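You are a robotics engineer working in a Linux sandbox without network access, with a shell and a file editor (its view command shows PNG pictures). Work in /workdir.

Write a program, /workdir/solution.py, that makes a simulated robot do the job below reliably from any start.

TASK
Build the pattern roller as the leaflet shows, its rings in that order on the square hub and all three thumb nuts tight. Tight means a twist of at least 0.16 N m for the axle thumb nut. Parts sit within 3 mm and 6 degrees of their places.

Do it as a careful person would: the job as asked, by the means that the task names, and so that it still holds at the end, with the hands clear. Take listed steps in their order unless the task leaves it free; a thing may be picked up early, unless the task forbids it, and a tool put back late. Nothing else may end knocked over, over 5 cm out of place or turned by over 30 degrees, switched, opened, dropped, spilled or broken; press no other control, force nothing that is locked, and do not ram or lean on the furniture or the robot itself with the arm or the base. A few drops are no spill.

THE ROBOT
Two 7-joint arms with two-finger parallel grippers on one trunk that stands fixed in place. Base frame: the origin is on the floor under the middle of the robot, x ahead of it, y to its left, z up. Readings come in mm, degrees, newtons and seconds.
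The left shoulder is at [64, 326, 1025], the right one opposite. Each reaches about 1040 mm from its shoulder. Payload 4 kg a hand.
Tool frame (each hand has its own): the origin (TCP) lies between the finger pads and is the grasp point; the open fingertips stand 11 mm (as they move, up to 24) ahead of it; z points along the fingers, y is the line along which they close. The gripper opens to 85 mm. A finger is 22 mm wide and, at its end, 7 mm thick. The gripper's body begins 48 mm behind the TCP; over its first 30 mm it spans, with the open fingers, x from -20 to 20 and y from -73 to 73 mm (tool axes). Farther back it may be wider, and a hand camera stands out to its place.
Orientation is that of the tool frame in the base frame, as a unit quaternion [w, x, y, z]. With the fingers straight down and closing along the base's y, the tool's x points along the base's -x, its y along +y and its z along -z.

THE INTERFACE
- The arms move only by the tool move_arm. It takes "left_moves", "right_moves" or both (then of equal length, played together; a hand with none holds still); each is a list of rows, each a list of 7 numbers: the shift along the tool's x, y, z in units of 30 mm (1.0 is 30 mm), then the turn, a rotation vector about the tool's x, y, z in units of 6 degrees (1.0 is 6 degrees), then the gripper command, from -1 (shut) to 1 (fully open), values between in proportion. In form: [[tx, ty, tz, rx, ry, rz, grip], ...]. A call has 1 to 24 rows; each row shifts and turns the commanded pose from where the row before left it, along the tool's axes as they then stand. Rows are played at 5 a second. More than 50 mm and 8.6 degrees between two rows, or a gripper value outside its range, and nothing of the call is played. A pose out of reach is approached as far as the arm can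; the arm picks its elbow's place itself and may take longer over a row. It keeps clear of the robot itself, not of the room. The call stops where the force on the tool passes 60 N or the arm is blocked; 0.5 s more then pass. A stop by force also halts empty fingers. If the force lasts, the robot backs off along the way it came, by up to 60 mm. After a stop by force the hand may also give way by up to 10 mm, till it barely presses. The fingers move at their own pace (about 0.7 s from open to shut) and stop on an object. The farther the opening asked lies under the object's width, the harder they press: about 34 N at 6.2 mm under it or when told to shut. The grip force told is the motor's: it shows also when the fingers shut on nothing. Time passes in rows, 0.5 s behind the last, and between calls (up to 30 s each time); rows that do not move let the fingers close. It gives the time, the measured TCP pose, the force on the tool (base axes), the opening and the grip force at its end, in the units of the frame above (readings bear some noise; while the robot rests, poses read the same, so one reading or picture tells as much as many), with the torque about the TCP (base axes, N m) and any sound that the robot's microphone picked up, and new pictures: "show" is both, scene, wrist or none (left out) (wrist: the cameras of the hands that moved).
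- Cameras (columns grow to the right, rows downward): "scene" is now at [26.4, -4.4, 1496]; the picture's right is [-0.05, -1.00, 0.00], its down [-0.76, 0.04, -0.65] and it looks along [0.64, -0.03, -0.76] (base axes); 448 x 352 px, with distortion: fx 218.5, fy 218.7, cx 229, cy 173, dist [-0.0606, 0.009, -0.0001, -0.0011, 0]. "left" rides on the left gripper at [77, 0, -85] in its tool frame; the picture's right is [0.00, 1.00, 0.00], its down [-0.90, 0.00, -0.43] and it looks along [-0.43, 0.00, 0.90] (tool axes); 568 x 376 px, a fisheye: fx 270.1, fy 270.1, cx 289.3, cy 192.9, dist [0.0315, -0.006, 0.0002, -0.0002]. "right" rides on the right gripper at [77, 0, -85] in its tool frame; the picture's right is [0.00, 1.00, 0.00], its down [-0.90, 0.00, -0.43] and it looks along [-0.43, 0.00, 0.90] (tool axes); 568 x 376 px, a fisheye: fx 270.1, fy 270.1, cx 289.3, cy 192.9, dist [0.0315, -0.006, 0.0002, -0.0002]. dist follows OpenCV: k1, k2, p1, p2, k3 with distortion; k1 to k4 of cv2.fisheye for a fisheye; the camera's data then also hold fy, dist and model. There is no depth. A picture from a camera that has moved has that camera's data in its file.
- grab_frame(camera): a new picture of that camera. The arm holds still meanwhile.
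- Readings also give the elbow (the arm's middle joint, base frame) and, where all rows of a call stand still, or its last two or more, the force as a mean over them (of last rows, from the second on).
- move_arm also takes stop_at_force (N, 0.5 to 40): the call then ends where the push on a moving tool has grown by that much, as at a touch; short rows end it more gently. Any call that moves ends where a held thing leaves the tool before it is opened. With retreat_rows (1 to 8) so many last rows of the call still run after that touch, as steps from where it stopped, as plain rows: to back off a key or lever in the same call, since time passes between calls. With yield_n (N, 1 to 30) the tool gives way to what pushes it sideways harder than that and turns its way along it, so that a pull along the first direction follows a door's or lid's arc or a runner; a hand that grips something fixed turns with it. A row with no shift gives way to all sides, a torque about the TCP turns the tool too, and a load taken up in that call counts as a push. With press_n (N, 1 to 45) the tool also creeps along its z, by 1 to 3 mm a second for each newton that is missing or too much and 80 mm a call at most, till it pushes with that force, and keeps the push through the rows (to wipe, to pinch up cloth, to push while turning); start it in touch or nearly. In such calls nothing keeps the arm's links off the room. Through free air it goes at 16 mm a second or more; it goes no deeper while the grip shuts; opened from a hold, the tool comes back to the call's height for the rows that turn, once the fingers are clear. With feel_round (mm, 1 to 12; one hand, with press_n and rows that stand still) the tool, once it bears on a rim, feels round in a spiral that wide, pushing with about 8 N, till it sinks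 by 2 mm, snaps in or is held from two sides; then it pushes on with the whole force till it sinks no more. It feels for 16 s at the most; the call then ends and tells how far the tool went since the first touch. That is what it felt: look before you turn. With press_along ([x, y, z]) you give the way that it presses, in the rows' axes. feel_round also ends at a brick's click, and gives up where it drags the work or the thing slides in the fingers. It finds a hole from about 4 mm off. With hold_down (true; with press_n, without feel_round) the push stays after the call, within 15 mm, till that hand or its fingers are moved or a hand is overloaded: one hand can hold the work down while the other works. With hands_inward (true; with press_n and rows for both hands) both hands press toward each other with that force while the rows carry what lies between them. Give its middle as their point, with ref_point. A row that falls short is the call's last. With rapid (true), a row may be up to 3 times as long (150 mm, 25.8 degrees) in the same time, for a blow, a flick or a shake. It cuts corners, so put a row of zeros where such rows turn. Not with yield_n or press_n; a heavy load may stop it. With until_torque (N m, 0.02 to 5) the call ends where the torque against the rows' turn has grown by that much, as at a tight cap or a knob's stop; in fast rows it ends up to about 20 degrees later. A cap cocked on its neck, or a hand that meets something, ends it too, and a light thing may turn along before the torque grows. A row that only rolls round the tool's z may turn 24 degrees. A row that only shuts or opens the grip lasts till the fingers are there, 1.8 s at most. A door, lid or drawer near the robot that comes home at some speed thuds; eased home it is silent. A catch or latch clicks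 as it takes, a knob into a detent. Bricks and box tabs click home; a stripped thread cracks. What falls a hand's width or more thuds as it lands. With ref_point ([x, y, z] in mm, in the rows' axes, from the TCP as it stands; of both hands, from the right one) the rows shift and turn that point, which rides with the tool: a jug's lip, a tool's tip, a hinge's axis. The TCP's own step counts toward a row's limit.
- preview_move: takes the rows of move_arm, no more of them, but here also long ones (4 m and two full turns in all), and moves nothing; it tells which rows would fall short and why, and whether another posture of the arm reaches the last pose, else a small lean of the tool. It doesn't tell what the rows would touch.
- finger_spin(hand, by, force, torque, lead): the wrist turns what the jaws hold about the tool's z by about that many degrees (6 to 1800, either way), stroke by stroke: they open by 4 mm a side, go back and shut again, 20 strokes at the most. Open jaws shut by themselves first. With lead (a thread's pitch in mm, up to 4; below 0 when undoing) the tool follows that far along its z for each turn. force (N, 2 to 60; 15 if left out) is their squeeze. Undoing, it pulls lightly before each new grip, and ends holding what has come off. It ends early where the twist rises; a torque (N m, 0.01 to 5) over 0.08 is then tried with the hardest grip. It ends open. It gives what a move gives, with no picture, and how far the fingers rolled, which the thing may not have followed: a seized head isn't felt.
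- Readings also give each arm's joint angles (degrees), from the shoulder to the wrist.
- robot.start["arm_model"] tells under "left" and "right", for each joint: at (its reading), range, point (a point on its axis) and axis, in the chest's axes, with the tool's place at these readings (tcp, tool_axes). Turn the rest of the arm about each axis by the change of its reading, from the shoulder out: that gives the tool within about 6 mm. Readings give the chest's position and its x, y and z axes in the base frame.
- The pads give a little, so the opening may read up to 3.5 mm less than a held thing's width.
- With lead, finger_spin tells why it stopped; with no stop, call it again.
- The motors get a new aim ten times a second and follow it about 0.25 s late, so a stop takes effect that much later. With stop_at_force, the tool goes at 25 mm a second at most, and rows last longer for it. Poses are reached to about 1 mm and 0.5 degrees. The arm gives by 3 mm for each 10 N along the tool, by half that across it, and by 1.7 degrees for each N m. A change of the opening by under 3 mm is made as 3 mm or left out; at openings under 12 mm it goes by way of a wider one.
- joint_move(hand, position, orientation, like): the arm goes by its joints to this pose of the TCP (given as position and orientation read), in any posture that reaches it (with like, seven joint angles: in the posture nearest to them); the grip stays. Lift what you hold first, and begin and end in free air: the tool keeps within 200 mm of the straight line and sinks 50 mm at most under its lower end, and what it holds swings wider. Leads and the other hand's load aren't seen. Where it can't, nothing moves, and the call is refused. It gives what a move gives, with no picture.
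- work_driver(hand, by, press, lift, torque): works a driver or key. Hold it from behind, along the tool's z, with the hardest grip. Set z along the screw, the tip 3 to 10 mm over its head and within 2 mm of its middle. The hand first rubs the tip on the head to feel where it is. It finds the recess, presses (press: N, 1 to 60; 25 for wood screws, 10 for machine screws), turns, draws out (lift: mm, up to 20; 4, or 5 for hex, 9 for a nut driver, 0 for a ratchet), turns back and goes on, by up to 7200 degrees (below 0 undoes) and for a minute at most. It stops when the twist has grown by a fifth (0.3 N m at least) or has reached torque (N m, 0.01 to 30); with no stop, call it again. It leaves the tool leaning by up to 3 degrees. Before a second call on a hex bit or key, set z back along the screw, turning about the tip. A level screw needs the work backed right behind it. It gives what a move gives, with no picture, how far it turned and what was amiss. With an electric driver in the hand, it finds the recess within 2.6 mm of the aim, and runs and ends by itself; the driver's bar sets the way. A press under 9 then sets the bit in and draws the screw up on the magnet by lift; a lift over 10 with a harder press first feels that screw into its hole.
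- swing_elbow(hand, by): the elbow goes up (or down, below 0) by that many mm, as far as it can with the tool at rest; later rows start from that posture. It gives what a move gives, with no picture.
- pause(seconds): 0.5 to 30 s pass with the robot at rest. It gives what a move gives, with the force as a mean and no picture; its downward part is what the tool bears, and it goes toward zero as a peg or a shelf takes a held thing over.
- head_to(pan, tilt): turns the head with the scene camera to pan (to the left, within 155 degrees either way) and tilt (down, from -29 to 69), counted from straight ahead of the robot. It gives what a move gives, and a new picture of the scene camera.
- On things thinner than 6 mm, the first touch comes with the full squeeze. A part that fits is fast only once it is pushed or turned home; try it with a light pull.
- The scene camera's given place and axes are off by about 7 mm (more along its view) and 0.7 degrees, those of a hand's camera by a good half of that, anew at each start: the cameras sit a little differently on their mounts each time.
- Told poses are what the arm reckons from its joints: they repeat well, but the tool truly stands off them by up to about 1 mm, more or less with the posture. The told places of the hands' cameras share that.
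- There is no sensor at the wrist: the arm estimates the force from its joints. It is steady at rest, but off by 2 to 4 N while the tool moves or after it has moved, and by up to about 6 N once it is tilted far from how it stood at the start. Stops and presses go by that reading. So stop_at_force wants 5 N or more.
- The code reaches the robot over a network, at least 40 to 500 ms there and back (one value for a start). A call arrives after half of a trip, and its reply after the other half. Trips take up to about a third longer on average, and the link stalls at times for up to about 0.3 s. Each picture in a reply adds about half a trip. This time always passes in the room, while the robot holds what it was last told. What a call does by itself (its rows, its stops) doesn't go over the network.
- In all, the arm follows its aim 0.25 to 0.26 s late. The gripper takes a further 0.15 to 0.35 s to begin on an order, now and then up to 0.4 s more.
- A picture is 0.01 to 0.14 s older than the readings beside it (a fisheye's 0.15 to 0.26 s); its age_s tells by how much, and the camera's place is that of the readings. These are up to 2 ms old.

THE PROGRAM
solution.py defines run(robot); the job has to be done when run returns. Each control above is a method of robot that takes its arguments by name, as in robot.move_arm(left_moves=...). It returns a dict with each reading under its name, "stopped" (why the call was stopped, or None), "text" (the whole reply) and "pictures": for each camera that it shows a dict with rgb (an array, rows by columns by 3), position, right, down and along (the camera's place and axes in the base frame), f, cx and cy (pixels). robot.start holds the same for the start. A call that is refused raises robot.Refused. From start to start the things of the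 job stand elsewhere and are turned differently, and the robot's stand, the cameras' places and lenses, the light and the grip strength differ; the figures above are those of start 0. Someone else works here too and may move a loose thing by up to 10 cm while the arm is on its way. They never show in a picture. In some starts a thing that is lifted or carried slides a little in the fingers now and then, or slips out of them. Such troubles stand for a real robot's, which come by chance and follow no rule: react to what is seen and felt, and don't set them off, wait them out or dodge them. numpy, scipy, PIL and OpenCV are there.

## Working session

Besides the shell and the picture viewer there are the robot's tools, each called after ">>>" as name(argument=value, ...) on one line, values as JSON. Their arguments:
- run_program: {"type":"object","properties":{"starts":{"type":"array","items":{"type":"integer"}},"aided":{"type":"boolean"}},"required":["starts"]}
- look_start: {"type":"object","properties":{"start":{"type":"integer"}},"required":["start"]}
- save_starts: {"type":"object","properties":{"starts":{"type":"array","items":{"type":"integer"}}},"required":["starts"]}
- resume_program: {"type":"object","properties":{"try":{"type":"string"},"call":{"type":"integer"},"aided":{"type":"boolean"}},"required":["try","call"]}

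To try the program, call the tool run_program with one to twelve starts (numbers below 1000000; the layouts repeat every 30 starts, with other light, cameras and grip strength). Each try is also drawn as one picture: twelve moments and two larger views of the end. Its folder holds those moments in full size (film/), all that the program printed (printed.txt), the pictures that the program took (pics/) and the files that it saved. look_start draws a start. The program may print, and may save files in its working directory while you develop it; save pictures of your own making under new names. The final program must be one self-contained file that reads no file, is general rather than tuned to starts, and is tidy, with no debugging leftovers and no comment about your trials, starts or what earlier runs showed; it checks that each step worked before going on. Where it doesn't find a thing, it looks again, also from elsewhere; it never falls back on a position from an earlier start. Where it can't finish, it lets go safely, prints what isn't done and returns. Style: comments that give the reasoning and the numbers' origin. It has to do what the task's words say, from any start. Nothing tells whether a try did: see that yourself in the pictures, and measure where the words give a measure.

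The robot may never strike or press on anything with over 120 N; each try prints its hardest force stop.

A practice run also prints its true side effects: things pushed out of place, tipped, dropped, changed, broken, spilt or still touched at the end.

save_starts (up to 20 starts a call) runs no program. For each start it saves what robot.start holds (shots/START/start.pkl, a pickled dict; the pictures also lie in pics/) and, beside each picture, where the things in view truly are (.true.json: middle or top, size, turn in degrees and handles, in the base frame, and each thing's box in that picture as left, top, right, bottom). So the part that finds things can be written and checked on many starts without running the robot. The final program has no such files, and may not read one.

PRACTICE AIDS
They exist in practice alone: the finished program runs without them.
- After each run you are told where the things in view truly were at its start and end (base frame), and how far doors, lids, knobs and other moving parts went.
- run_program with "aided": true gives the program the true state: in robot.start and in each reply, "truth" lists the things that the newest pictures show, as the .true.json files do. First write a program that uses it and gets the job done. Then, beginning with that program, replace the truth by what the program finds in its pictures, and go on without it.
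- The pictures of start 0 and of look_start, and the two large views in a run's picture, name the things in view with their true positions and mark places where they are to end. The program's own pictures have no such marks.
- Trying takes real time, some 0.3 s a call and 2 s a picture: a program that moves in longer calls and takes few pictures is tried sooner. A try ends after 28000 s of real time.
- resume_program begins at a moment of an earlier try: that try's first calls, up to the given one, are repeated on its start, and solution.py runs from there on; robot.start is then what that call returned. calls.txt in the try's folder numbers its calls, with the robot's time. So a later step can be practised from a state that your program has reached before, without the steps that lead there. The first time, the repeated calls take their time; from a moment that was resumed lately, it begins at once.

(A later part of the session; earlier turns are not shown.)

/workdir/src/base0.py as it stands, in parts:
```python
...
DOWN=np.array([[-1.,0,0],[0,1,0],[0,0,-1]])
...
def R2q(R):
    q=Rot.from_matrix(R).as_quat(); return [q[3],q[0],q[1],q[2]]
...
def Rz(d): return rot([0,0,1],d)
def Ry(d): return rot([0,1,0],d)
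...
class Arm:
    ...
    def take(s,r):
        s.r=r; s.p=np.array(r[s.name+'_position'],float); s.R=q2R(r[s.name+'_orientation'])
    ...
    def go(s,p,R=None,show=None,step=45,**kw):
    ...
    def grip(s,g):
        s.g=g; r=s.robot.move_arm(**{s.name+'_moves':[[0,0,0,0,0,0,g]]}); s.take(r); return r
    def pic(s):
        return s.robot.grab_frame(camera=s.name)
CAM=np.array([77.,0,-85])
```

View /workdir/v/l011.png

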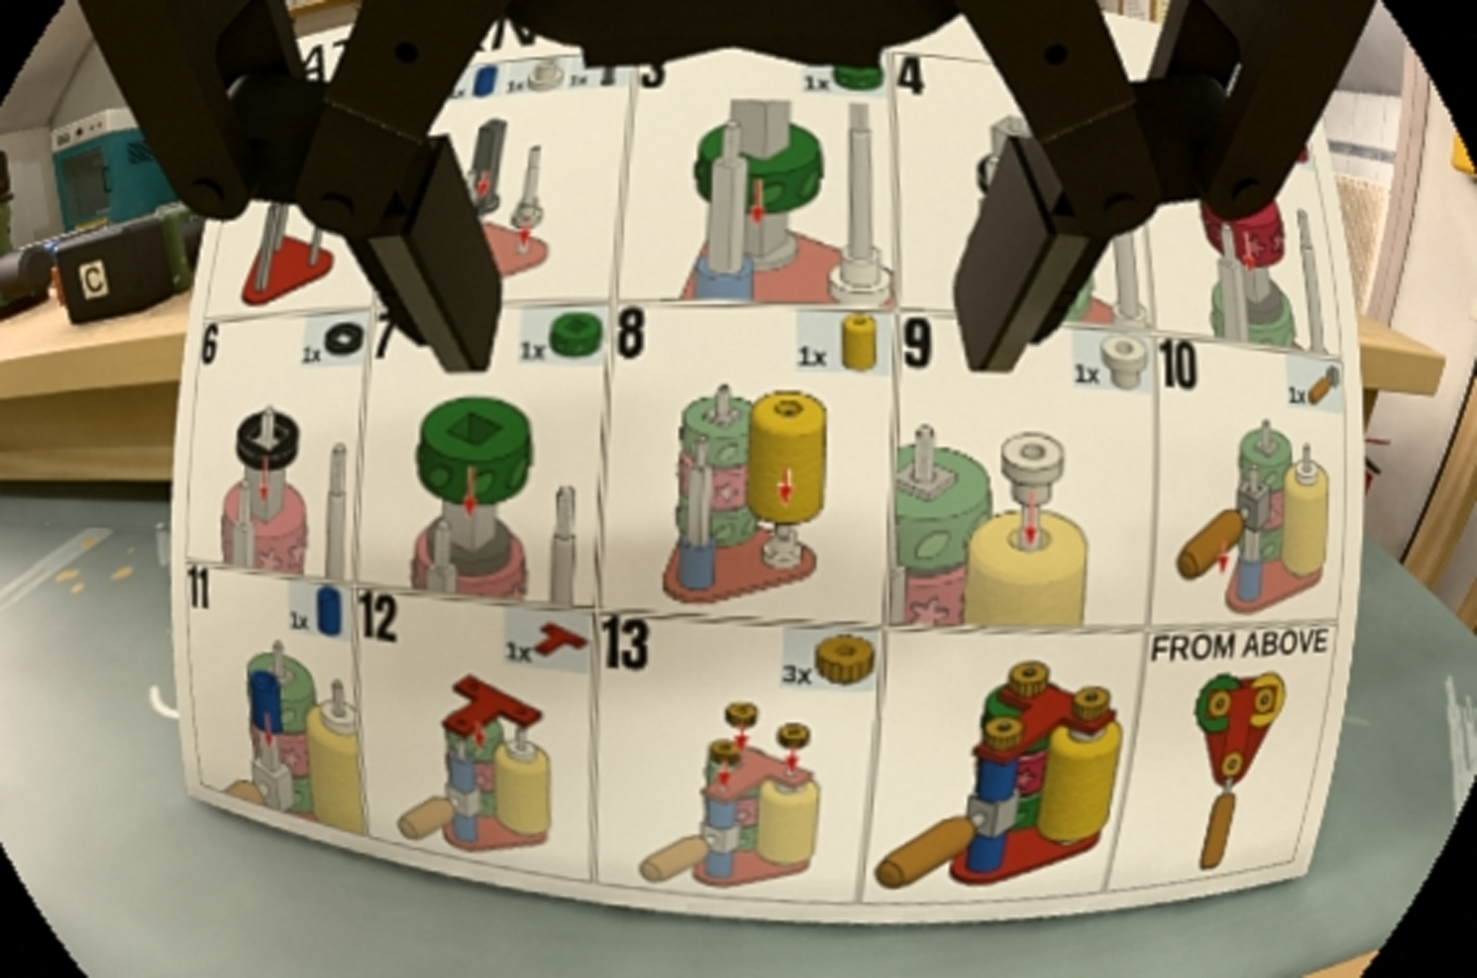

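View /workdir/v/l008.png

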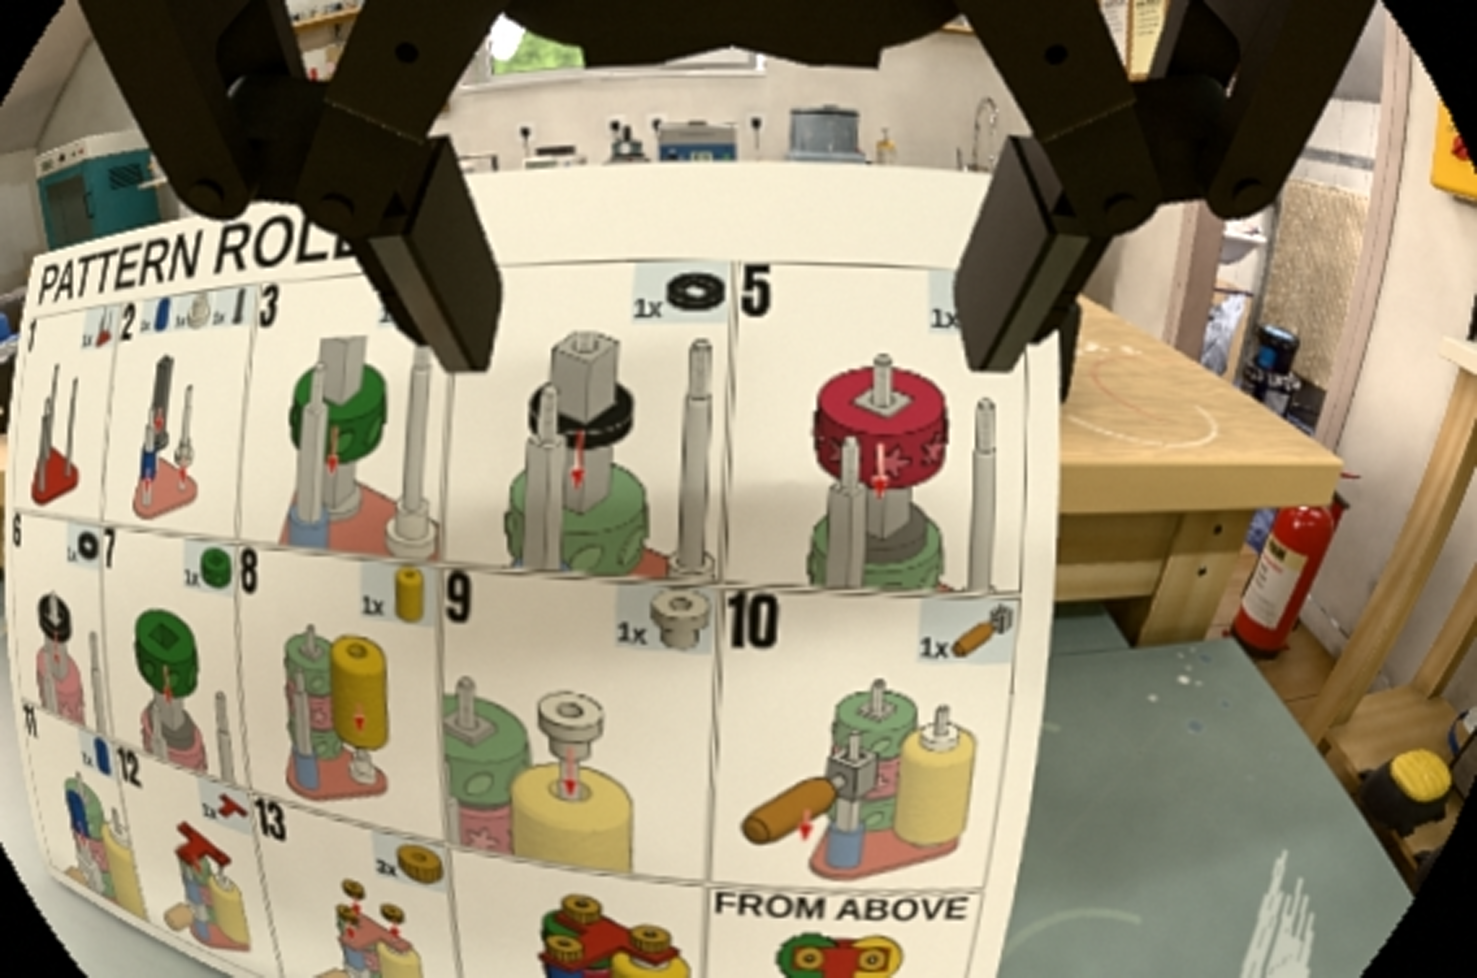

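```bash
cd /workdir; cat >> src/base0.py <<'E'
SH={'left':np.array([64,326,1025.]),'right':np.array([64,-326,1025.])}
def UP(az,tilt):
    # fingers lean outward along azimuth az by tilt, camera on the far/upper side
    return Rz(az)@Ry(-tilt)@Rz(180)@DOWN
CAMA=np.array([-0.4315,0,0.9022])
def flip(a):
    for k in range(2):
        a.go(a.p,a.R@Rz(90))
def look_at(a,target,az,tilt,dist,off=0):
    R=UP(az,tilt)
    d=Ry(off)@CAMA
    c=np.array(target,float)-R@d*dist
    p=c-R@CAM
    return p,R
E
cat > src/t2.py <<'E'
def run(robot):
    L=Arm(robot,'left'); Rr=Arm(robot,'right')
    for a in (L,Rr):
        flip(a); print(a.r[a.name+'_joint angles'], a.r["text"].split('\n')[-4:])
    def shot(a,t,az,tilt,dist,tag,off=0):
        p,R=look_at(a,t,az,tilt,dist,off)
        if np.linalg.norm((a.p-p)[:2])>60:
            a.go([a.p[0],a.p[1],max(a.p[2],900)])
            a.go([p[0],p[1],max(p[2],900)],R)
        r=a.go(p,R)
        a.robot.pause(seconds=0.5); a.take(a.robot.pause(seconds=0.5))
        a.pic()
        print(tag,p.round(),(a.p-p).round(1),a.r[a.name+'_joint angles'])
    a=Rr
    shot(a,[719,-42,800],22,25,220,'frame top')
    shot(a,[719,-42,800],22,55,230,'frame obl')
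    shot(a,[719,-42,800],45,75,230,'frame side')
    shot(a,[719,-42,800],0,75,230,'frame side')
    shot(a,[751,-254,760],0,25,160,'plate')
    shot(a,[740,-343,760],0,25,160,'handle')
    shot(a,[740,-343,760],-20,65,190,'handle side')
    shot(a,[669,-396,770],-10,25,150,'tie')
    shot(a,[569,-193,760],0,25,140,'nut')
    shot(a,[569,-193,760],0,60,170,'nut')
    a.go([a.p[0],a.p[1],950]); a.go([450,-330,950],UP(0,25))
    a=L
    shot(a,[573,280,760],0,25,140,'bush')
    shot(a,[552,199,760],0,25,140,'bush2')
    shot(a,[565,240,760],0,65,190,'bushes')
    shot(a,[565,372,770],0,25,150,'leaf')
    shot(a,[622,178,760],-15,25,140,'spacer')
    shot(a,[710,155,770],-15,25,150,'flower')
    shot(a,[718,286,848],0,25,140,'hub')
    shot(a,[718,286,800],-20,70,220,'hub')
    shot(a,[823,371,830],0,35,150,'foam')
    a.go([a.p[0],a.p[1],960])
    R=Rz(-12)@Ry(-85)@Rz(180)@DOWN
    a.go([800,170,960],R)
    a.go([900,135,930],R); a.pic()
E
cat src/base0.py src/t2.py > solution.py
```

```text
(no output)
```

>>> run_program(starts=[0], aided=true)

```text
start 0: the program ran to its end; ended at 120 s after 114 calls; force stops 0; side effects: none; picture: runs/005_start0/film.png
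truly, at the start (base frame, mm): pattern roller frame middle [719.0, -42.0, 803.0], turned 10.0 degrees; square hub middle [718.0, 286.0, 798.0], turned -128.0 degrees; leaf ring middle [565.0, 372.0, 760.0], turned -95.0 degrees; ring spacer middle [654.0, 276.0, 752.0], turned -95.0 degrees; flower ring middle [710.0, 155.0, 762.0], turned -132.0 degrees; ring spacer middle [622.0, 178.0, 752.0], turned -10.0 degrees; leaf ring middle [656.0, 364.0, 760.0], turned -95.0 degrees; flanged bush middle [573.0, 280.0, 758.0], turned 179.0 degrees; foam feed sleeve middle [823.0, 371.0, 787.0], turned -86.0 degrees; flanged bush middle [552.0, 199.0, 760.0], turned -95.0 degrees; tie sleeve middle [685.0, -146.0, 752.0], turned -5.0 degrees; tie sleeve middle [669.0, -396.0, 765.0], turned -55.0 degrees; roller handle middle [758.0, -343.0, 763.0], turned 85.0 degrees; top plate middle [751.0, -254.0, 759.0], turned -95.0 degrees; axle thumb nut middle [510.0, -300.0, 747.0], turned -106.0 degrees; axle thumb nut middle [569.0, -193.0, 755.0], turned -60.0 degrees
truly, at the end (base frame, mm): pattern roller frame middle [719.0, -42.0, 803.0], turned 10.0 degrees; square hub middle [718.0, 286.0, 798.0], turned -128.0 degrees; leaf ring middle [565.0, 372.0, 760.0], turned -95.0 degrees; ring spacer middle [654.0, 276.0, 752.0], turned -95.0 degrees; flower ring middle [710.0, 155.0, 762.0], turned -132.0 degrees; ring spacer middle [622.0, 178.0, 752.0], turned -10.0 degrees; leaf ring middle [656.0, 364.0, 760.0], turned -95.0 degrees; flanged bush middle [573.0, 280.0, 758.0], turned 179.0 degrees; foam feed sleeve middle [823.0, 371.0, 787.0], turned -86.0 degrees; flanged bush middle [552.0, 199.0, 760.0], turned -95.0 degrees; tie sleeve middle [685.0, -146.0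, 752.0], turned -5.0 degrees; tie sleeve middle [669.0, -396.0, 765.0], turned -55.0 degrees; roller handle middle [758.0, -343.0, 763.0], turned 85.0 degrees; top plate middle [751.0, -254.0, 759.0], turned -95.0 degrees; axle thumb nut middle [510.0, -300.0, 747.0], turned -106.0 degrees; axle thumb nut middle [569.0, -193.0, 755.0], turned -60.0 degrees
[147.1, -64.7, 59.5, 89.5, 61.6, 117.3, 175.2] ["left joints allow a turn about the tool's z of: [0.0, -360.0]", 'chest position: [0.1, 0.0, 1024.8]', 'chest axes: [[1.0, 0.0, 0.0], [0.0, 1.0, 0.0], [0.0, 0.0, 1.0]]', 'head pan, tilt: [-3.1, 49.8]']
[8.9, 11.7, -16.8, 84.6, 3.2, 83.9, -25.8] ["right joints allow a turn about the tool's z of: [150.0, -250.0]", 'chest position: [0.1, 0.0, 1024.8]', 'chest axes: [[1.0, 0.0, 0.0], [0.0, 1.0, 0.0], [0.0, 0.0, 1.0]]', 'head pan, tilt: [-3.1, 49.8]']
frame top [690. -54. 910.] [-0.4 -0.3 -0.6] [14.6, 43.0, -17.0, 76.5, 20.8, 37.9, -16.3]
frame obl [638. -75. 888.] [ 0.2 -0.2 -0.9] [40.8, 39.3, 22.3, 120.3, 12.5, -33.7, -22.5]
frame side [ 639. -122.  853.] [0.5 0.2 0.5] [6.4, 58.1, 9.5, 120.1, 45.2, -79.0, -7.3]
frame side [606. -42. 853.] [-0.3 -0.7 -0.2] [60.0, 59.0, 14.9, 118.3, -50.6, -63.0, -5.7]
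plate [ 719. -254.  810.] [0.2 0.  0.4] [18.8, 47.8, 18.1, 87.9, -25.0, 22.2, 11.8]
handle [ 708. -343.  810.] [-0.1 -0.5 -0.2] [6.1, 45.9, 12.7, 91.2, -27.3, 20.6, 24.4]
handle side [ 668. -317.  801.] [ 0.  -0.1  0.1] [22.4, 58.1, 6.9, 121.3, -36.5, -60.5, -4.6]
tie [ 637. -390.  810.] [ 0.8 -0.3  0.1] [4.7, 40.2, 14.3, 105.5, -33.7, 12.0, 25.7]
nut [ 537. -193.  790.] [ 0.5 -0.8 -0.3] [31.7, 37.2, 14.5, 121.0, -27.1, -0.7, 5.3]
nut [ 508. -193.  791.] [0.6 0.9 0.2] [16.4, 66.9, -26.2, 145.0, -34.6, -97.1, 5.2]
bush [541. 280. 790.] [-69.8 -15.3 258.4] [147.0, -64.9, 59.3, 90.2, 61.9, 117.0, 175.7]
bush2 [520. 199. 790.] [-49.8  64.1 254.6] [147.5, -65.6, 58.6, 91.4, 62.7, 117.4, 175.2]
bushes [489. 240. 801.] [-20.4  22.2 240. ] [147.9, -65.6, 59.0, 92.5, 63.2, 117.3, 175.3]
leaf [533. 372. 810.] [ -65.3 -109.7  228.8] [147.8, -65.8, 58.9, 93.0, 63.2, 117.2, 175.5]
spacer [591. 186. 790.] [-123.5   74.3  246.3] [148.1, -65.8, 59.0, 93.8, 63.6, 117.0, 175.8]
flower [679. 163. 810.] [-211.7   95.5  224.1] [148.5, -66.5, 58.4, 94.5, 64.3, 117.3, 175.4]
hub [686. 286. 878.] [-218.6  -27.9  153.4] [148.4, -66.7, 58.3, 95.4, 64.7, 116.9, 175.4]
hub [624. 320. 856.] [-156.7  -62.3  174.1] [148.5, -66.7, 58.4, 96.1, 65.0, 116.7, 175.5]
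foam [784. 371. 864.] [-316.2 -113.   164.5] [148.9, -67.4, 57.9, 96.0, 65.6, 117.5, 175.6]
```

```bash
cd /workdir; ls runs/005_start0/pics/*.png | tr '\n' ' '; cat > sheet.py <<'E'
import sys,cv2,numpy as np
# sheet.py out scale cols x0,y0,x1,y1|- files...
out,s,cols,crop=sys.argv[1],float(sys.argv[2]),int(sys.argv[3]),sys.argv[4]
ims=[]
for f in sys.argv[5:]:
    im=cv2.imread(f)
    if crop!='-':
        x0,y0,x1,y1=map(int,crop.split(',')); im=im[y0:y1,x0:x1]
    im=cv2.resize(im,None,fx=s,fy=s,interpolation=cv2.INTER_CUBIC if s>1 else cv2.INTER_AREA)
    cv2.putText(im,f.split('/')[-1][:-4],(3,14),0,0.5,(0,255,255),1)
    ims.append(im)
h=max(i.shape[0] for i in ims); w=max(i.shape[1] for i in ims)
ims=[cv2.copyMakeBorder(i,0,h-i.shape[0],0,w-i.shape[1],0) for i in ims]
while len(ims)%cols: ims.append(ims[0]*0)
cv2.imwrite(out,np.vstack([np.hstack(ims[i:i+cols]) for i in range(0,len(ims),cols)]))
E
F=($(ls runs/005_start0/pics/*_right.png | tail -n +2)); python3 sheet.py v/a.png 2.6 2 150,50,430,300 ${F[@]:0:4};  python3 sheet.py v/b.png 2.2 3 165,70,415,300 ${F[@]:4:6}
```

```text
runs/005_start0/pics/000_left.png runs/005_start0/pics/000_right.png runs/005_start0/pics/000_scene.png runs/005_start0/pics/012_right.png runs/005_start0/pics/017_right.png runs/005_start0/pics/022_right.png runs/005_start0/pics/029_right.png runs/005_start0/pics/036_right.png runs/005_start0/pics/043_right.png runs/005_start0/pics/048_right.png runs/005_start0/pics/055_right.png runs/005_start0/pics/062_right.png runs/005_start0/pics/067_right.png runs/005_start0/pics/076_left.png runs/005_start0/pics/083_left.png runs/005_start0/pics/088_left.png runs/005_start0/pics/095_left.png runs/005_start0/pics/102_left.png runs/005_start0/pics/109_left.png runs/005_start0/pics/116_left.png runs/005_start0/pics/123_left.png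 runs/005_start0/pics/130_left.png runs/005_start0/pics/134_left.png 
```

View /workdir/v/a.png

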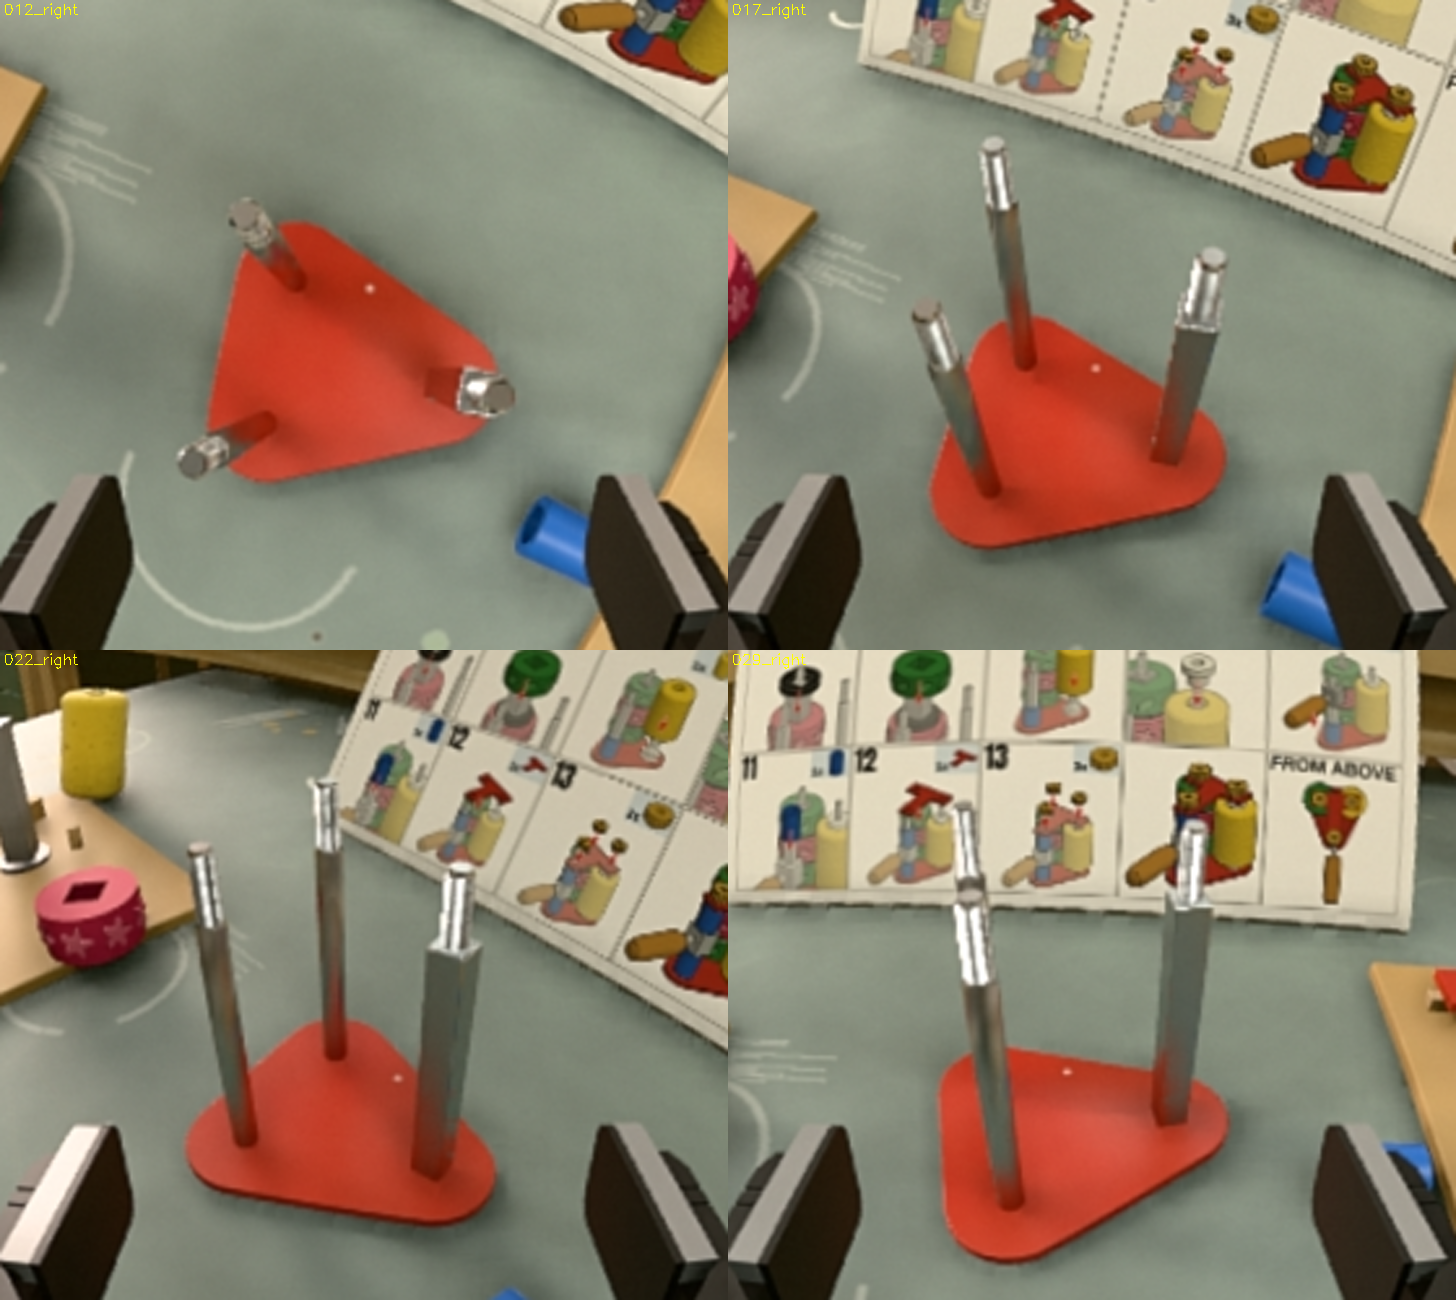

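View /workdir/v/b.png

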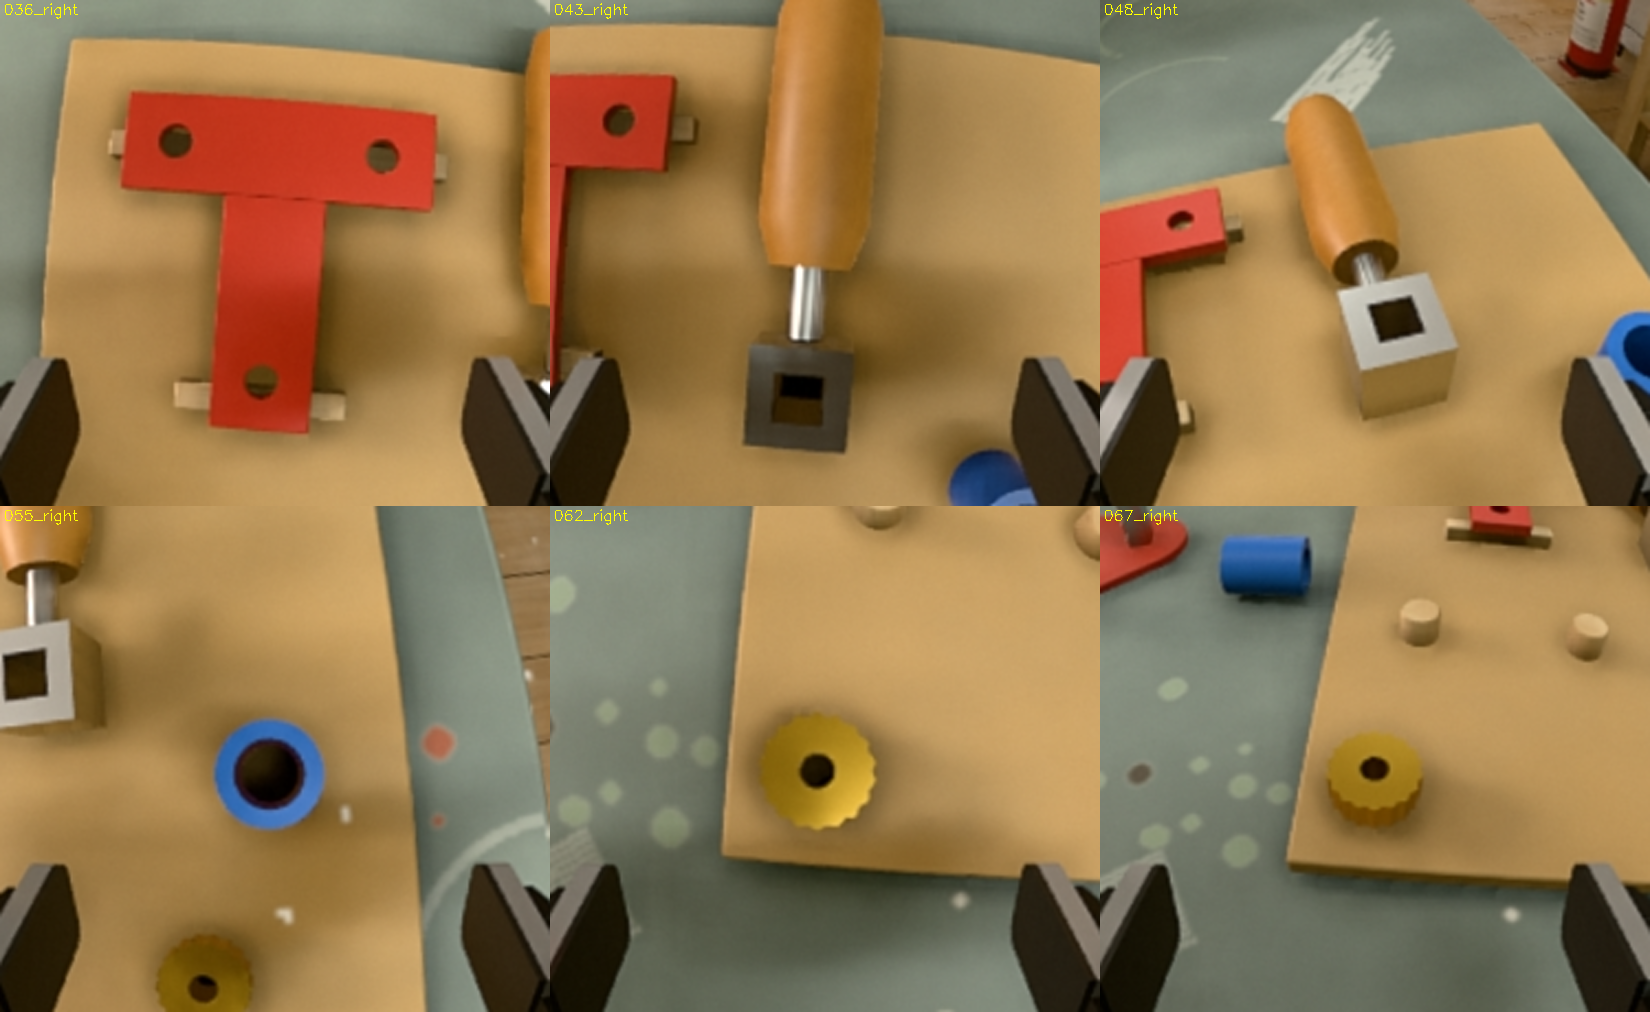

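```bash
cd /workdir; python3 - <<'E'
import pickle,numpy as np
for s in range(30):
    st=pickle.load(open(f'shots/{s}/start.pkl','rb'))
    p=st['pictures']
    print(s,np.round(st['left_position']).astype(int),np.round(st['left_joint angles']).astype(int),np.round(st['right_position']).astype(int),np.round(st['right_joint angles']).astype(int),st['head pan, tilt'],p['left']['f'],p['left']['cx'],p['left']['cy'],p['right']['f'],p['left']['rgb'].shape[:2],st['chest position'][2])
print(p['left']['dist'],p['right']['dist'])
for s in range(4):
    st=pickle.load(open(f'shots/{s}/start.pkl','rb'))
    from scipy.spatial.transform import Rotation as Rot
    for h in('left','right'):
        q=st[h+'_orientation']; R=Rot.from_quat(q[1:]+q[:1]).as_matrix(); c=st['pictures'][h]
        print(R.T@(c['position']-st[h+'_position']),R.T@c['along'],c['dist'])
E
```

```text
0 [ 473  267 1052] [138 -45  84  89  45  95 128] [ 424 -180 1096] [-13  16 -48  84  12  85 145] [-3.1, 49.8] 270.1 289.3 192.9 270.1 (376, 568) 1024.8
1 [ 469  275 1010] [-24  22 -43  93  16  72 157] [ 440 -134 1068] [ -1  21 -41  82  14  82 140] [7.6, 49.1] 270.1 289.3 192.9 270.1 (376, 568) 1024.8
2 [ 518  164 1035] [ -1  30 -36  75  17  81 146] [ 485 -245 1064] [-29  30 -67  81  28  86 143] [3.2, 41.9] 270.1 289.3 192.9 270.1 (376, 568) 1024.9
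3 [ 443  120 1045] [  8  21 -30  84  11  78 142] [ 473 -268 1028] [-36  33 -73  89  32  81 141] [-0.1, 37.8] 270.1 289.3 192.9 270.1 (376, 568) 1024.8
4 [ 432  159 1103] [  0  16 -33  80   9  86 147] [ 490 -235 1061] [-26  30 -64  80  27  86 143] [0.3, 51.5] 270.1 289.3 192.9 270.1 (376, 568) 1024.9
5 [ 498  218 1061] [-14  26 -45  78  18  83 150] [ 461 -289 1024] [-43  39 -85  92  39  85 135] [0.2, 46.6] 270.1 289.3 192.9 270.1 (376, 568) 1024.8
6 [ 524  237 1014] [-17  31 -47  81  23  78 149] [ 439 -136 1063] [ -2  21 -41  83  14  81 140] [-3.5, 37.9] 270.1 289.3 192.9 270.1 (376, 568) 1024.8
7 [ 422  184 1067] [ -2  14 -31  89   7  79 151] [ 456 -297 1041] [-44  32 -79  91  32  83 143] [-7.3, 40.4] 270.1 289.3 192.9 270.1 (376, 568) 1024.8
8 [ 524  261 1008] [-30  42 -73  82  40  85 138] [ 426 -174 1068] [-11  17 -46  87  12  81 144] [-4.3, 49.1] 270.1 289.3 192.9 270.1 (376, 568) 1024.9
9 [ 490  233 1046] [ -9  22 -32  83  12  78 157] [ 499 -214 1013] [-18  31 -54  84  25  77 143] [-1.2, 57.7] 270.1 289.3 192.9 270.1 (376, 568) 1024.8
10 [ 479  256 1072] [-11  18 -29  82   9  82 162] [ 508 -194 1023] [-13  31 -51  81  24  79 142] [4.4, 56.8] 270.1 289.3 192.9 270.1 (376, 568) 1024.8
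11 [ 509  342 1073] [  34   24   56   80  -20   86 -159] [ 525 -142 1035] [  0  32 -40  72  20  82 142] [5.7, 48.4] 270.1 289.3 192.9 270.1 (376, 568) 1024.8
12 [ 404  220 1089] [-37  19 -73  90  18  85 143] [ 432 -158 1104] [ -3  17 -38  80  10  87 145] [0.1, 47.6] 270.1 289.3 192.9 270.1 (376, 568) 1024.8
13 [ 443  124 1063] [  2  22 -40  82  14  82 139] [ 490 -236 1060] [-27  32 -67  81  29  86 141] [-8.0, 44.7] 270.1 289.3 192.9 270.1 (376, 568) 1024.8
14 [ 478  258 1048] [ -8  18 -24  86   7  77 163] [ 434 -152 1064] [ -5  19 -43  85  13  81 142] [9.8, 48.5] 270.1 289.3 192.9 270.1 (376, 568) 1024.8
15 [ 445  114 1071] [  9  20 -29  79  10  83 142] [ 488 -240 1047] [-28  31 -65  83  28  83 142] [-3.1, 41.1] 270.1 289.3 192.9 270.1 (376, 568) 1024.8
16 [ 527  134 1017] [  2  33 -37  74  19  80 142] [ 471 -271 1022] [-37  33 -73  91  32  80 141] [-8.2, 51.7] 270.1 289.3 192.9 270.1 (376, 568) 1024.8
17 [ 512  182 1005] [-12  33 -51  81  26  78 140] [ 419 -191 1093] [-23  18 -61  86  16  85 142] [-2.7, 38.7] 270.1 289.3 192.9 270.1 (376, 568) 1024.8
18 [ 519  352 1025] [  23   24   40   84  -16   77 -163] [ 446 -116 1074] [  9  20 -29  79  10  83 142] [5.3, 47.8] 270.1 289.3 192.9 270.1 (376, 568) 1024.7
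19 [ 433  155 1090] [-15  23 -60  81  20  87 136] [ 430 -162 1056] [ -7  19 -44  88  13  79 143] [-4.7, 48.8] 270.1 289.3 192.9 270.1 (376, 568) 1024.8
20 [ 492  232 1048] [ -2  20 -22  83   8  78 160] [ 430 -163 1054] [ -8  19 -44  88  13  78 143] [7.4, 37.2] 270.1 289.3 192.9 270.1 (376, 568) 1024.8
21 [ 432  158 1060] [-16  24 -61  86  21  82 134] [ 481 -253 1069] [-30  28 -65  82  25  86 146] [-4.5, 57.5] 270.1 289.3 192.9 270.1 (376, 568) 1024.8
22 [ 508  280 1043] [-31  33 -65  81  30  84 147] [ 413 -203 1102] [-31  21 -72  86  20  88 139] [-4.3, 51.6] 270.1 289.3 192.9 270.1 (376, 568) 1024.8
23 [ 431  160 1057] [-17  24 -61  87  21  81 135] [ 484 -248 1072] [-30  30 -68  80  28  87 144] [-1.9, 50.5] 270.1 289.3 192.9 270.1 (376, 568) 1024.9
24 [ 513  180 1014] [-10  32 -49  80  24  79 141] [ 415 -199 1073] [-30  22 -71  90  21  83 137] [-1.5, 57.8] 270.1 289.3 192.9 270.1 (376, 568) 1024.7
25 [ 454   72 1102] [ 21  23 -20  68   8  90 141] [ 447 -309 1050] [-48  37 -89  91  37  88 138] [-15.3, 48.5] 270.1 289.3 192.9 270.1 (376, 568) 1025.0
26 [ 473  268 1013] [ -8  18 -23  92   8  71 164] [ 499 -215 1025] [-22  33 -62  83  29  81 140] [3.5, 35.5] 270.1 289.3 192.9 270.1 (376, 568) 1024.8
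27 [ 446  312 1079] [-48  40 -96  87  40  96 135] [ 437 -144 1070] [ -1  19 -38  83  12  82 143] [8.8, 45.5] 270.1 289.3 192.9 270.1 (376, 568) 1024.8
28 [ 529  254 1003] [-18  32 -46  82  23  76 152] [ 494 -229 1008] [-25  33 -62  87  30  78 140] [-1.7, 53.6] 270.1 289.3 192.9 270.1 (376, 568) 1024.8
29 [ 471  272 1016] [-38  36 -77  91  35  81 138] [ 538  -76 1019] [ 14  36 -27  65  16  82 141] [8.8, 49.0] 270.1 289.3 192.9 270.1 (376, 568) 1024.7
[ 0.0315 -0.006   0.0002 -0.0002] [ 0.0315 -0.006   0.0002 -0.0002]
[ 76.63044794  -0.76955206 -84.8520609 ] [-0.42969474  0.00110526  0.90306079] [ 0.0315 -0.006   0.0002 -0.0002]
[ 77.63228914   0.44456771 -84.45543229] [-4.28993680e-01  7.59793680e-04  9.03259794e-01] [ 0.0315 -0.006   0.0002 -0.0002]
[ 76.5  -0.2 -84.8] [-4.302e-01 -3.000e-04  9.027e-01] [ 0.0315 -0.006   0.0002 -0.0002]
[ 77.5  -0.8 -84.2] [-4.301e-01 -5.000e-04  9.028e-01] [ 0.0315 -0.006   0.0002 -0.0002]
[ 77.5  -0.3 -84.8] [-4.305e-01 -2.000e-04  9.026e-01] [ 0.0315 -0.006   0.0002 -0.0002]
[ 76.63329313   0.74656671 -84.25343329] [-4.29895277e-01  3.61595277e-04  9.02861595e-01] [ 0.0315 -0.006   0.0002 -0.0002]
[ 76.501647     0.74699835 -84.7       ] [-4.31601537e-01 -3.36798463e-04  9.02100000e-01] [ 0.0315 -0.006   0.0002 -0.0002]
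[ 76.0986478   -0.75219865 -84.1       ] [-4.31700737e-01  6.34007366e-05  9.02000000e-01] [ 0.0315 -0.006   0.0002 -0.0002]
```

```bash
cd /workdir; cat >> src/base0.py <<'E'
class Log:
    def __init__(s,robot):
        s._r=robot; s.start=robot.start; s.Refused=robot.Refused; s.log=[]
    def __getattr__(s,n):
        f=getattr(s._r,n)
        def g(**k):
            r=f(**k); s.log.append((n,k,r)); return r
        return g
    def mark(s,t): s.log.append(('mark',t,None))
    def save(s): pickle.dump((s.start,s.log),open('log.pkl','wb'))
LIKE=[0,30,-10,100,10,25,0]
def home(a):
    y=300 if a.name=='left' else -300
    r=a.robot.joint_move(hand=a.name,position=[520,y,1020],orientation=[float(x) for x in R2q(UP(0,25))],like=LIKE)
    a.take(r); print(r['time_s'],r['stopped'],r[a.name+'_joint angles'],a.p)
def shot(a,t,az,tilt,dist,tag,off=0,zs=900):
    p,R=look_at(a,t,az,tilt,dist,off)
    way=[(p,R)]
    if np.linalg.norm((a.p-p)[:2])>60:
        way=[([a.p[0],a.p[1],max(a.p[2],zs)],a.R),([p[0],p[1],max(p[2],zs)],R),(p,R)]
    rows=a.rows(way)+[[0,0,0,0,0,0,a.g]]*2
    while len(rows)>24:
        a.robot.move_arm(**{a.name+'_moves':rows[:20]}); rows=rows[20:]
    a.robot.mark(tag)
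    a.take(a.robot.move_arm(**{a.name+'_moves':rows},show='wrist'))
    print(tag,p.round(),(a.p-p).round(1),a.r[a.name+'_joint angles'],a.r['stopped'])
def brief(a,tag=''):
    r=a.r;n=a.name
    print(tag,r['time_s'],r['stopped'],r[n+'_position'],r[n+'_orientation'],'F',r[n+'_ft_force'],r[n+'_ft_torque'],'gap',r[n+'_finger_gap'],r[n+'_grip_force'])
def run(robot):
    robot=Log(robot)
    try: main(robot)
    finally: robot.save()
E
cat > src/t3.py <<'E'
def main(robot):
    L=Arm(robot,'left'); Rr=Arm(robot,'right')
    home(L); home(Rr)
    for i in range(3):
        L.take(robot.pause(seconds=0.5)); brief(L)
    a=L
    shot(a,[573,280,760],0,25,140,'bush')
    shot(a,[552,199,760],0,25,140,'bush2')
    shot(a,[565,240,760],0,55,190,'bushes')
    shot(a,[565,372,770],0,25,150,'leaf')
    shot(a,[622,178,760],-15,25,140,'spacer')
    shot(a,[710,155,770],-15,25,150,'flower')
    shot(a,[718,286,848],0,25,140,'hub')
    shot(a,[718,286,800],-20,70,220,'hub')
    shot(a,[823,371,830],0,35,150,'foam')
    a.go([a.p[0],a.p[1],960])
    R=Rz(-12)@Ry(-85)@Rz(180)@DOWN
    a.go([800,170,960],R)
    a.go([900,115,950],R); a.pic()
    a.go([700,200,1000],UP(0,40))
    for az,t,d in ((0,25,300),(60,25,300),(-60,25,300),(-100,10,300),(0,0,300),(0,55,300),(-40,55,300)):
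        shot(a,[640,200,740],az,t,d,'cal')
    a.go([520,330,1000],UP(0,25))
    a=Rr
    for az,t,d in ((0,25,300),(60,25,300),(-60,25,300),(100,10,300),(0,0,300),(0,55,300),(40,55,300)):
        shot(a,[660,-130,740],az,t,d,'cal')
    # commanded pose persistence and table height
    a.go([560,-50,900],UP(0,0)); a.grip(-1); a.go([560,-50,785]); brief(a,'above'); a.take(robot.pause(seconds=1)); brief(a,'pause')
    a.pic()
    a.go([560,-50,750],stop_at_force=8,step=10); brief(a,'touch'); print(a.r['text'][:300])
    for i in range(3):
        a.take(robot.move_arm(right_moves=[[0,0,0,0,0,0,-1]]*2)); brief(a,'still')
    for i in range(3):
        a.take(robot.move_arm(right_moves=[[0,0,1/30,0,0,0,-1]]+[[0,0,0,0,0,0,-1]]*2)); brief(a,'down 1')
    for i in range(2):
        a.take(robot.move_arm(right_moves=[[0,0,0,0,0,0,-1]]*2)); brief(a,'still')
    a.go([560,-50,900]); 
    for g in (-0.5,0,0.5,1):
        a.grip(g); brief(a); a.pic()
E
cat src/base0.py src/t3.py > solution.py
```

```text
(no output)
```

>>> run_program(starts=[0], aided=true)

```text
start 0: the program ran to its end; ended at 143 s after 57 calls; force stops 0; side effects: none; picture: runs/006_start0/film.png
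truly, at the start (base frame, mm): pattern roller frame middle [719.0, -42.0, 803.0], turned 10.0 degrees; square hub middle [718.0, 286.0, 798.0], turned -128.0 degrees; leaf ring middle [565.0, 372.0, 760.0], turned -95.0 degrees; ring spacer middle [654.0, 276.0, 752.0], turned -95.0 degrees; flower ring middle [710.0, 155.0, 762.0], turned -132.0 degrees; ring spacer middle [622.0, 178.0, 752.0], turned -10.0 degrees; leaf ring middle [656.0, 364.0, 760.0], turned -95.0 degrees; flanged bush middle [573.0, 280.0, 758.0], turned 179.0 degrees; foam feed sleeve middle [823.0, 371.0, 787.0], turned -86.0 degrees; flanged bush middle [552.0, 199.0, 760.0], turned -95.0 degrees; tie sleeve middle [685.0, -146.0, 752.0], turned -5.0 degrees; tie sleeve middle [669.0, -396.0, 765.0], turned -55.0 degrees; roller handle middle [758.0, -343.0, 763.0], turned 85.0 degrees; top plate middle [751.0, -254.0, 759.0], turned -95.0 degrees; axle thumb nut middle [510.0, -300.0, 747.0], turned -106.0 degrees; axle thumb nut middle [569.0, -193.0, 755.0], turned -60.0 degrees
truly, at the end (base frame, mm): pattern roller frame middle [719.0, -42.0, 803.0], turned 10.0 degrees; square hub middle [718.0, 286.0, 798.0], turned -128.0 degrees; leaf ring middle [565.0, 372.0, 760.0], turned -95.0 degrees; ring spacer middle [654.0, 276.0, 752.0], turned -95.0 degrees; flower ring middle [710.0, 155.0, 762.0], turned -132.0 degrees; ring spacer middle [622.0, 178.0, 752.0], turned -10.0 degrees; leaf ring middle [656.0, 364.0, 760.0], turned -95.0 degrees; flanged bush middle [606.0, 339.0, 758.0], turned 170.0 degrees; foam feed sleeve middle [823.0, 371.0, 787.0], turned -86.0 degrees; flanged bush middle [552.0, 199.0, 760.0], turned -95.0 degrees; tie sleeve middle [685.0, -146.0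, 752.0], turned -5.0 degrees; tie sleeve middle [669.0, -396.0, 765.0], turned -55.0 degrees; roller handle middle [758.0, -343.0, 763.0], turned 85.0 degrees; top plate middle [751.0, -254.0, 759.0], turned -95.0 degrees; axle thumb nut middle [510.0, -300.0, 747.0], turned -106.0 degrees; axle thumb nut middle [569.0, -193.0, 755.0], turned -60.0 degrees
 129.0, 49.3, -164.8] None
cal [ 567. -208.  889.] [0.1 0.2 0.1] [-48.6, 54.9, -62.1, 129.8, 173.0, 21.5, -114.9] None
above 122.2 None [560.9, -50.8, 785.0] [-0.001, 1.0, 0.001, -0.001] F [0.7, 1.7, 1.1] [-0.16, 0.14, -0.02] gap 0.0 25.8
pause 123.8 None [560.8, -50.4, 785.7] [-0.001, 1.0, 0.002, 0.0] F [0.6, 1.6, 1.2] [-0.16, 0.14, -0.01] gap 0.0 25.9
stopped stopped in row 4 (right hand): the force on the tool changed by as much as was asked; the commanded pose now lies on the row's line, as far along as the tool got
touch 126.1 stopped in row 4 (right hand): the force on the tool changed by as much as was asked; the commanded pose now lies on the row's line, as far along as the tool got [560.1, -50.9, 763.8] [-0.001, 1.0, 0.001, 0.0] F [-1.6, 0.1, 2.5] [0.0, -0.19, 0.01] gap 0.0 25.4
time_s: 126.1
left_position: [520.6, 330.2, 1000.5]
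left_orientation: [0.0, 0.976, 0.002, 0.217]
left_ft_force: [-1.2, 0.2, -0.6]
left_ft_torque: [0.0, -0.39, 0.01]
left_finger_gap: 85.3
left_grip_force: 0.0
left_joint angles: [-58.8, 34.4, -88.2, 111.2, -123.0, -54.4, 128.1]
left_elbow: [169.9, 534
still 127.1 None [560.2, -50.6, 763.8] [-0.001, 1.0, 0.002, 0.0] F [-1.1, 0.3, 1.7] [0.0, -0.18, 0.01] gap 0.0 25.1
still 128.2 None [560.2, -50.6, 763.8] [-0.001, 1.0, 0.002, 0.0] F [-1.1, 0.4, 1.7] [0.01, -0.16, 0.02] gap 0.0 25.6
still 129.2 None [560.2, -50.7, 763.8] [-0.001, 1.0, 0.002, 0.0] F [-1.1, 0.4, 1.7] [0.0, -0.14, 0.0] gap 0.0 25.8
down 1 130.5 None [560.2, -50.6, 763.8] [-0.001, 1.0, 0.002, 0.0] F [-1.6, 0.2, 4.1] [-0.01, -0.17, 0.02] gap 0.0 25.6
down 1 131.7 None [560.2, -50.6, 763.8] [-0.001, 1.0, 0.002, 0.0] F [-2.2, -0.1, 6.0] [-0.02, -0.16, 0.02] gap 0.0 25.7
down 1 132.9 None [560.2, -50.7, 763.8] [-0.001, 1.0, 0.002, 0.0] F [-2.8, -0.3, 7.7] [-0.02, -0.13, 0.03] gap 0.0 25.3
still 134.0 None [560.2, -50.7, 763.8] [-0.001, 1.0, 0.002, 0.0] F [-2.8, -0.3, 7.7] [-0.02, -0.12, 0.02] gap 0.0 25.1
still 135.1 None [560.2, -50.7, 763.8] [-0.001, 1.0, 0.002, 0.0] F [-2.8, -0.3, 7.6] [-0.02, -0.14, 0.02] gap 0.0 25.3
 138.1 None [560.1, -49.9, 896.6] [-0.001, 1.0, 0.001, 0.0] F [-0.1, 0.6, -2.0] [-0.2, 0.04, -0.05] gap 20.9 0.0
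 139.8 None [560.1, -49.9, 896.6] [-0.001, 1.0, 0.001, 0.0] F [-0.1, 0.6, -2.0] [-0.19, 0.05, -0.03] gap 42.9 0.1
 141.3 None [560.1, -49.9, 896.6] [-0.001, 1.0, 0.001, 0.0] F [-0.1, 0.6, -2.0] [-0.19, 0.06, -0.04] gap 64.1 0.0
 142.8 None [560.1, -49.9, 896.6] [-0.001, 1.0, 0.001, 0.0] F [-0.2, 0.6, -2.0] [-0.19, 0.04, -0.03] gap 84.7 0.0
```

```bash
cd /workdir; ls runs/006_start0; head -20 runs/006_start0/printed.txt
```

```text
calls.txt
film
film.png
log.pkl
pics
printed.txt
solution.py
7.9 None [-16.7, 8.1, -24.7, 109.5, 10.6, 38.5, -13.9] [ 519.9  299.8 1019.7]
16.8 None [-19.0, 8.4, -27.2, 109.3, 10.8, 38.8, -13.8] [ 519.5 -299.9 1019.5]
 18.0 None [519.9, 299.8, 1019.8] [-0.002, 0.976, 0.0, 0.218] F [0.4, 0.2, 0.1] [-0.07, -0.18, 0.21] gap 85.3 0.0
 19.1 None [519.9, 299.8, 1019.8] [-0.002, 0.976, 0.0, 0.218] F [0.3, 0.1, 0.1] [-0.05, -0.2, 0.19] gap 85.3 0.2
 20.3 None [519.9, 299.8, 1019.8] [-0.002, 0.976, 0.0, 0.218] F [0.4, 0.0, 0.1] [-0.02, -0.2, 0.22] gap 85.3 0.1
bush [541. 280. 790.] [-0.5 -1.  -0.5] [16.5, 35.9, 11.7, 124.5, 37.2, -5.7, -46.4] None
bush2 [520. 199. 790.] [-0.5  0.3  0.7] [36.1, 36.5, 20.2, 124.7, 45.2, -4.2, -67.9] None
bushes [497. 240. 814.] [  8.  -14.2  -7. ] [58.7, 51.6, 49.6, 145.0, 16.6, -47.1, -52.1] None
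leaf [533. 372. 810.] [-0.8  0.2 -0.4] [-5.1, 32.1, 3.0, 125.5, 62.2, -5.4, -55.9] None
spacer [591. 186. 790.] [1.3 0.4 0.1] [6.6, 41.0, -12.4, 111.0, 65.8, 8.9, -63.4] None
flower [679. 163. 810.] [-0.2 -0.5 -0.2] [-3.0, 49.5, -30.3, 91.8, 55.2, 26.3, -44.6] None
hub [686. 286. 878.] [-0.4  0.3 -0.1] [-15.0, 41.9, -32.7, 91.8, 46.5, 33.0, -41.3] None
hub [624. 320. 856.] [ 0.3 -0.2  0.4] [-10.3, 53.5, 8.7, 133.2, 35.9, -78.9, -1.8] None
foam [784. 371. 864.] [-0.3 -0.8  0.1] [-20.6, 50.3, -29.5, 82.3, 51.5, 22.3, -35.5] None
cal [609. 200. 930.] [-0.1 -0.7  1. ] [20.1, 26.5, 4.2, 100.5, 10.6, 29.7, -25.0] None
cal [625. 173. 930.] [-0.1 -0.2 -0.5] [43.5, 43.5, 29.3, 73.2, 5.4, 63.5, -84.3] None
cal [625. 227. 930.] [0.5 0.4 0.8] [-23.9, 39.5, -38.3, 86.8, 3.9, 45.8, 53.3] None
cal [637. 181. 932.] [-0.   0.1 -0.5] [-7.6, 49.4, -38.7, 62.1, 19.2, 74.4, 75.4] None
cal [692. 200. 926.] [-0.6 -0.7 -0.3] [7.5, 53.6, -11.9, 44.9, 9.5, 82.5, -15.7] None
cal [518. 200. 889.] [ 0.6 -0.1  0.6] [50.5, 33.5, 24.5, 145.0, -21.9, -45.7, -12.9] None
```

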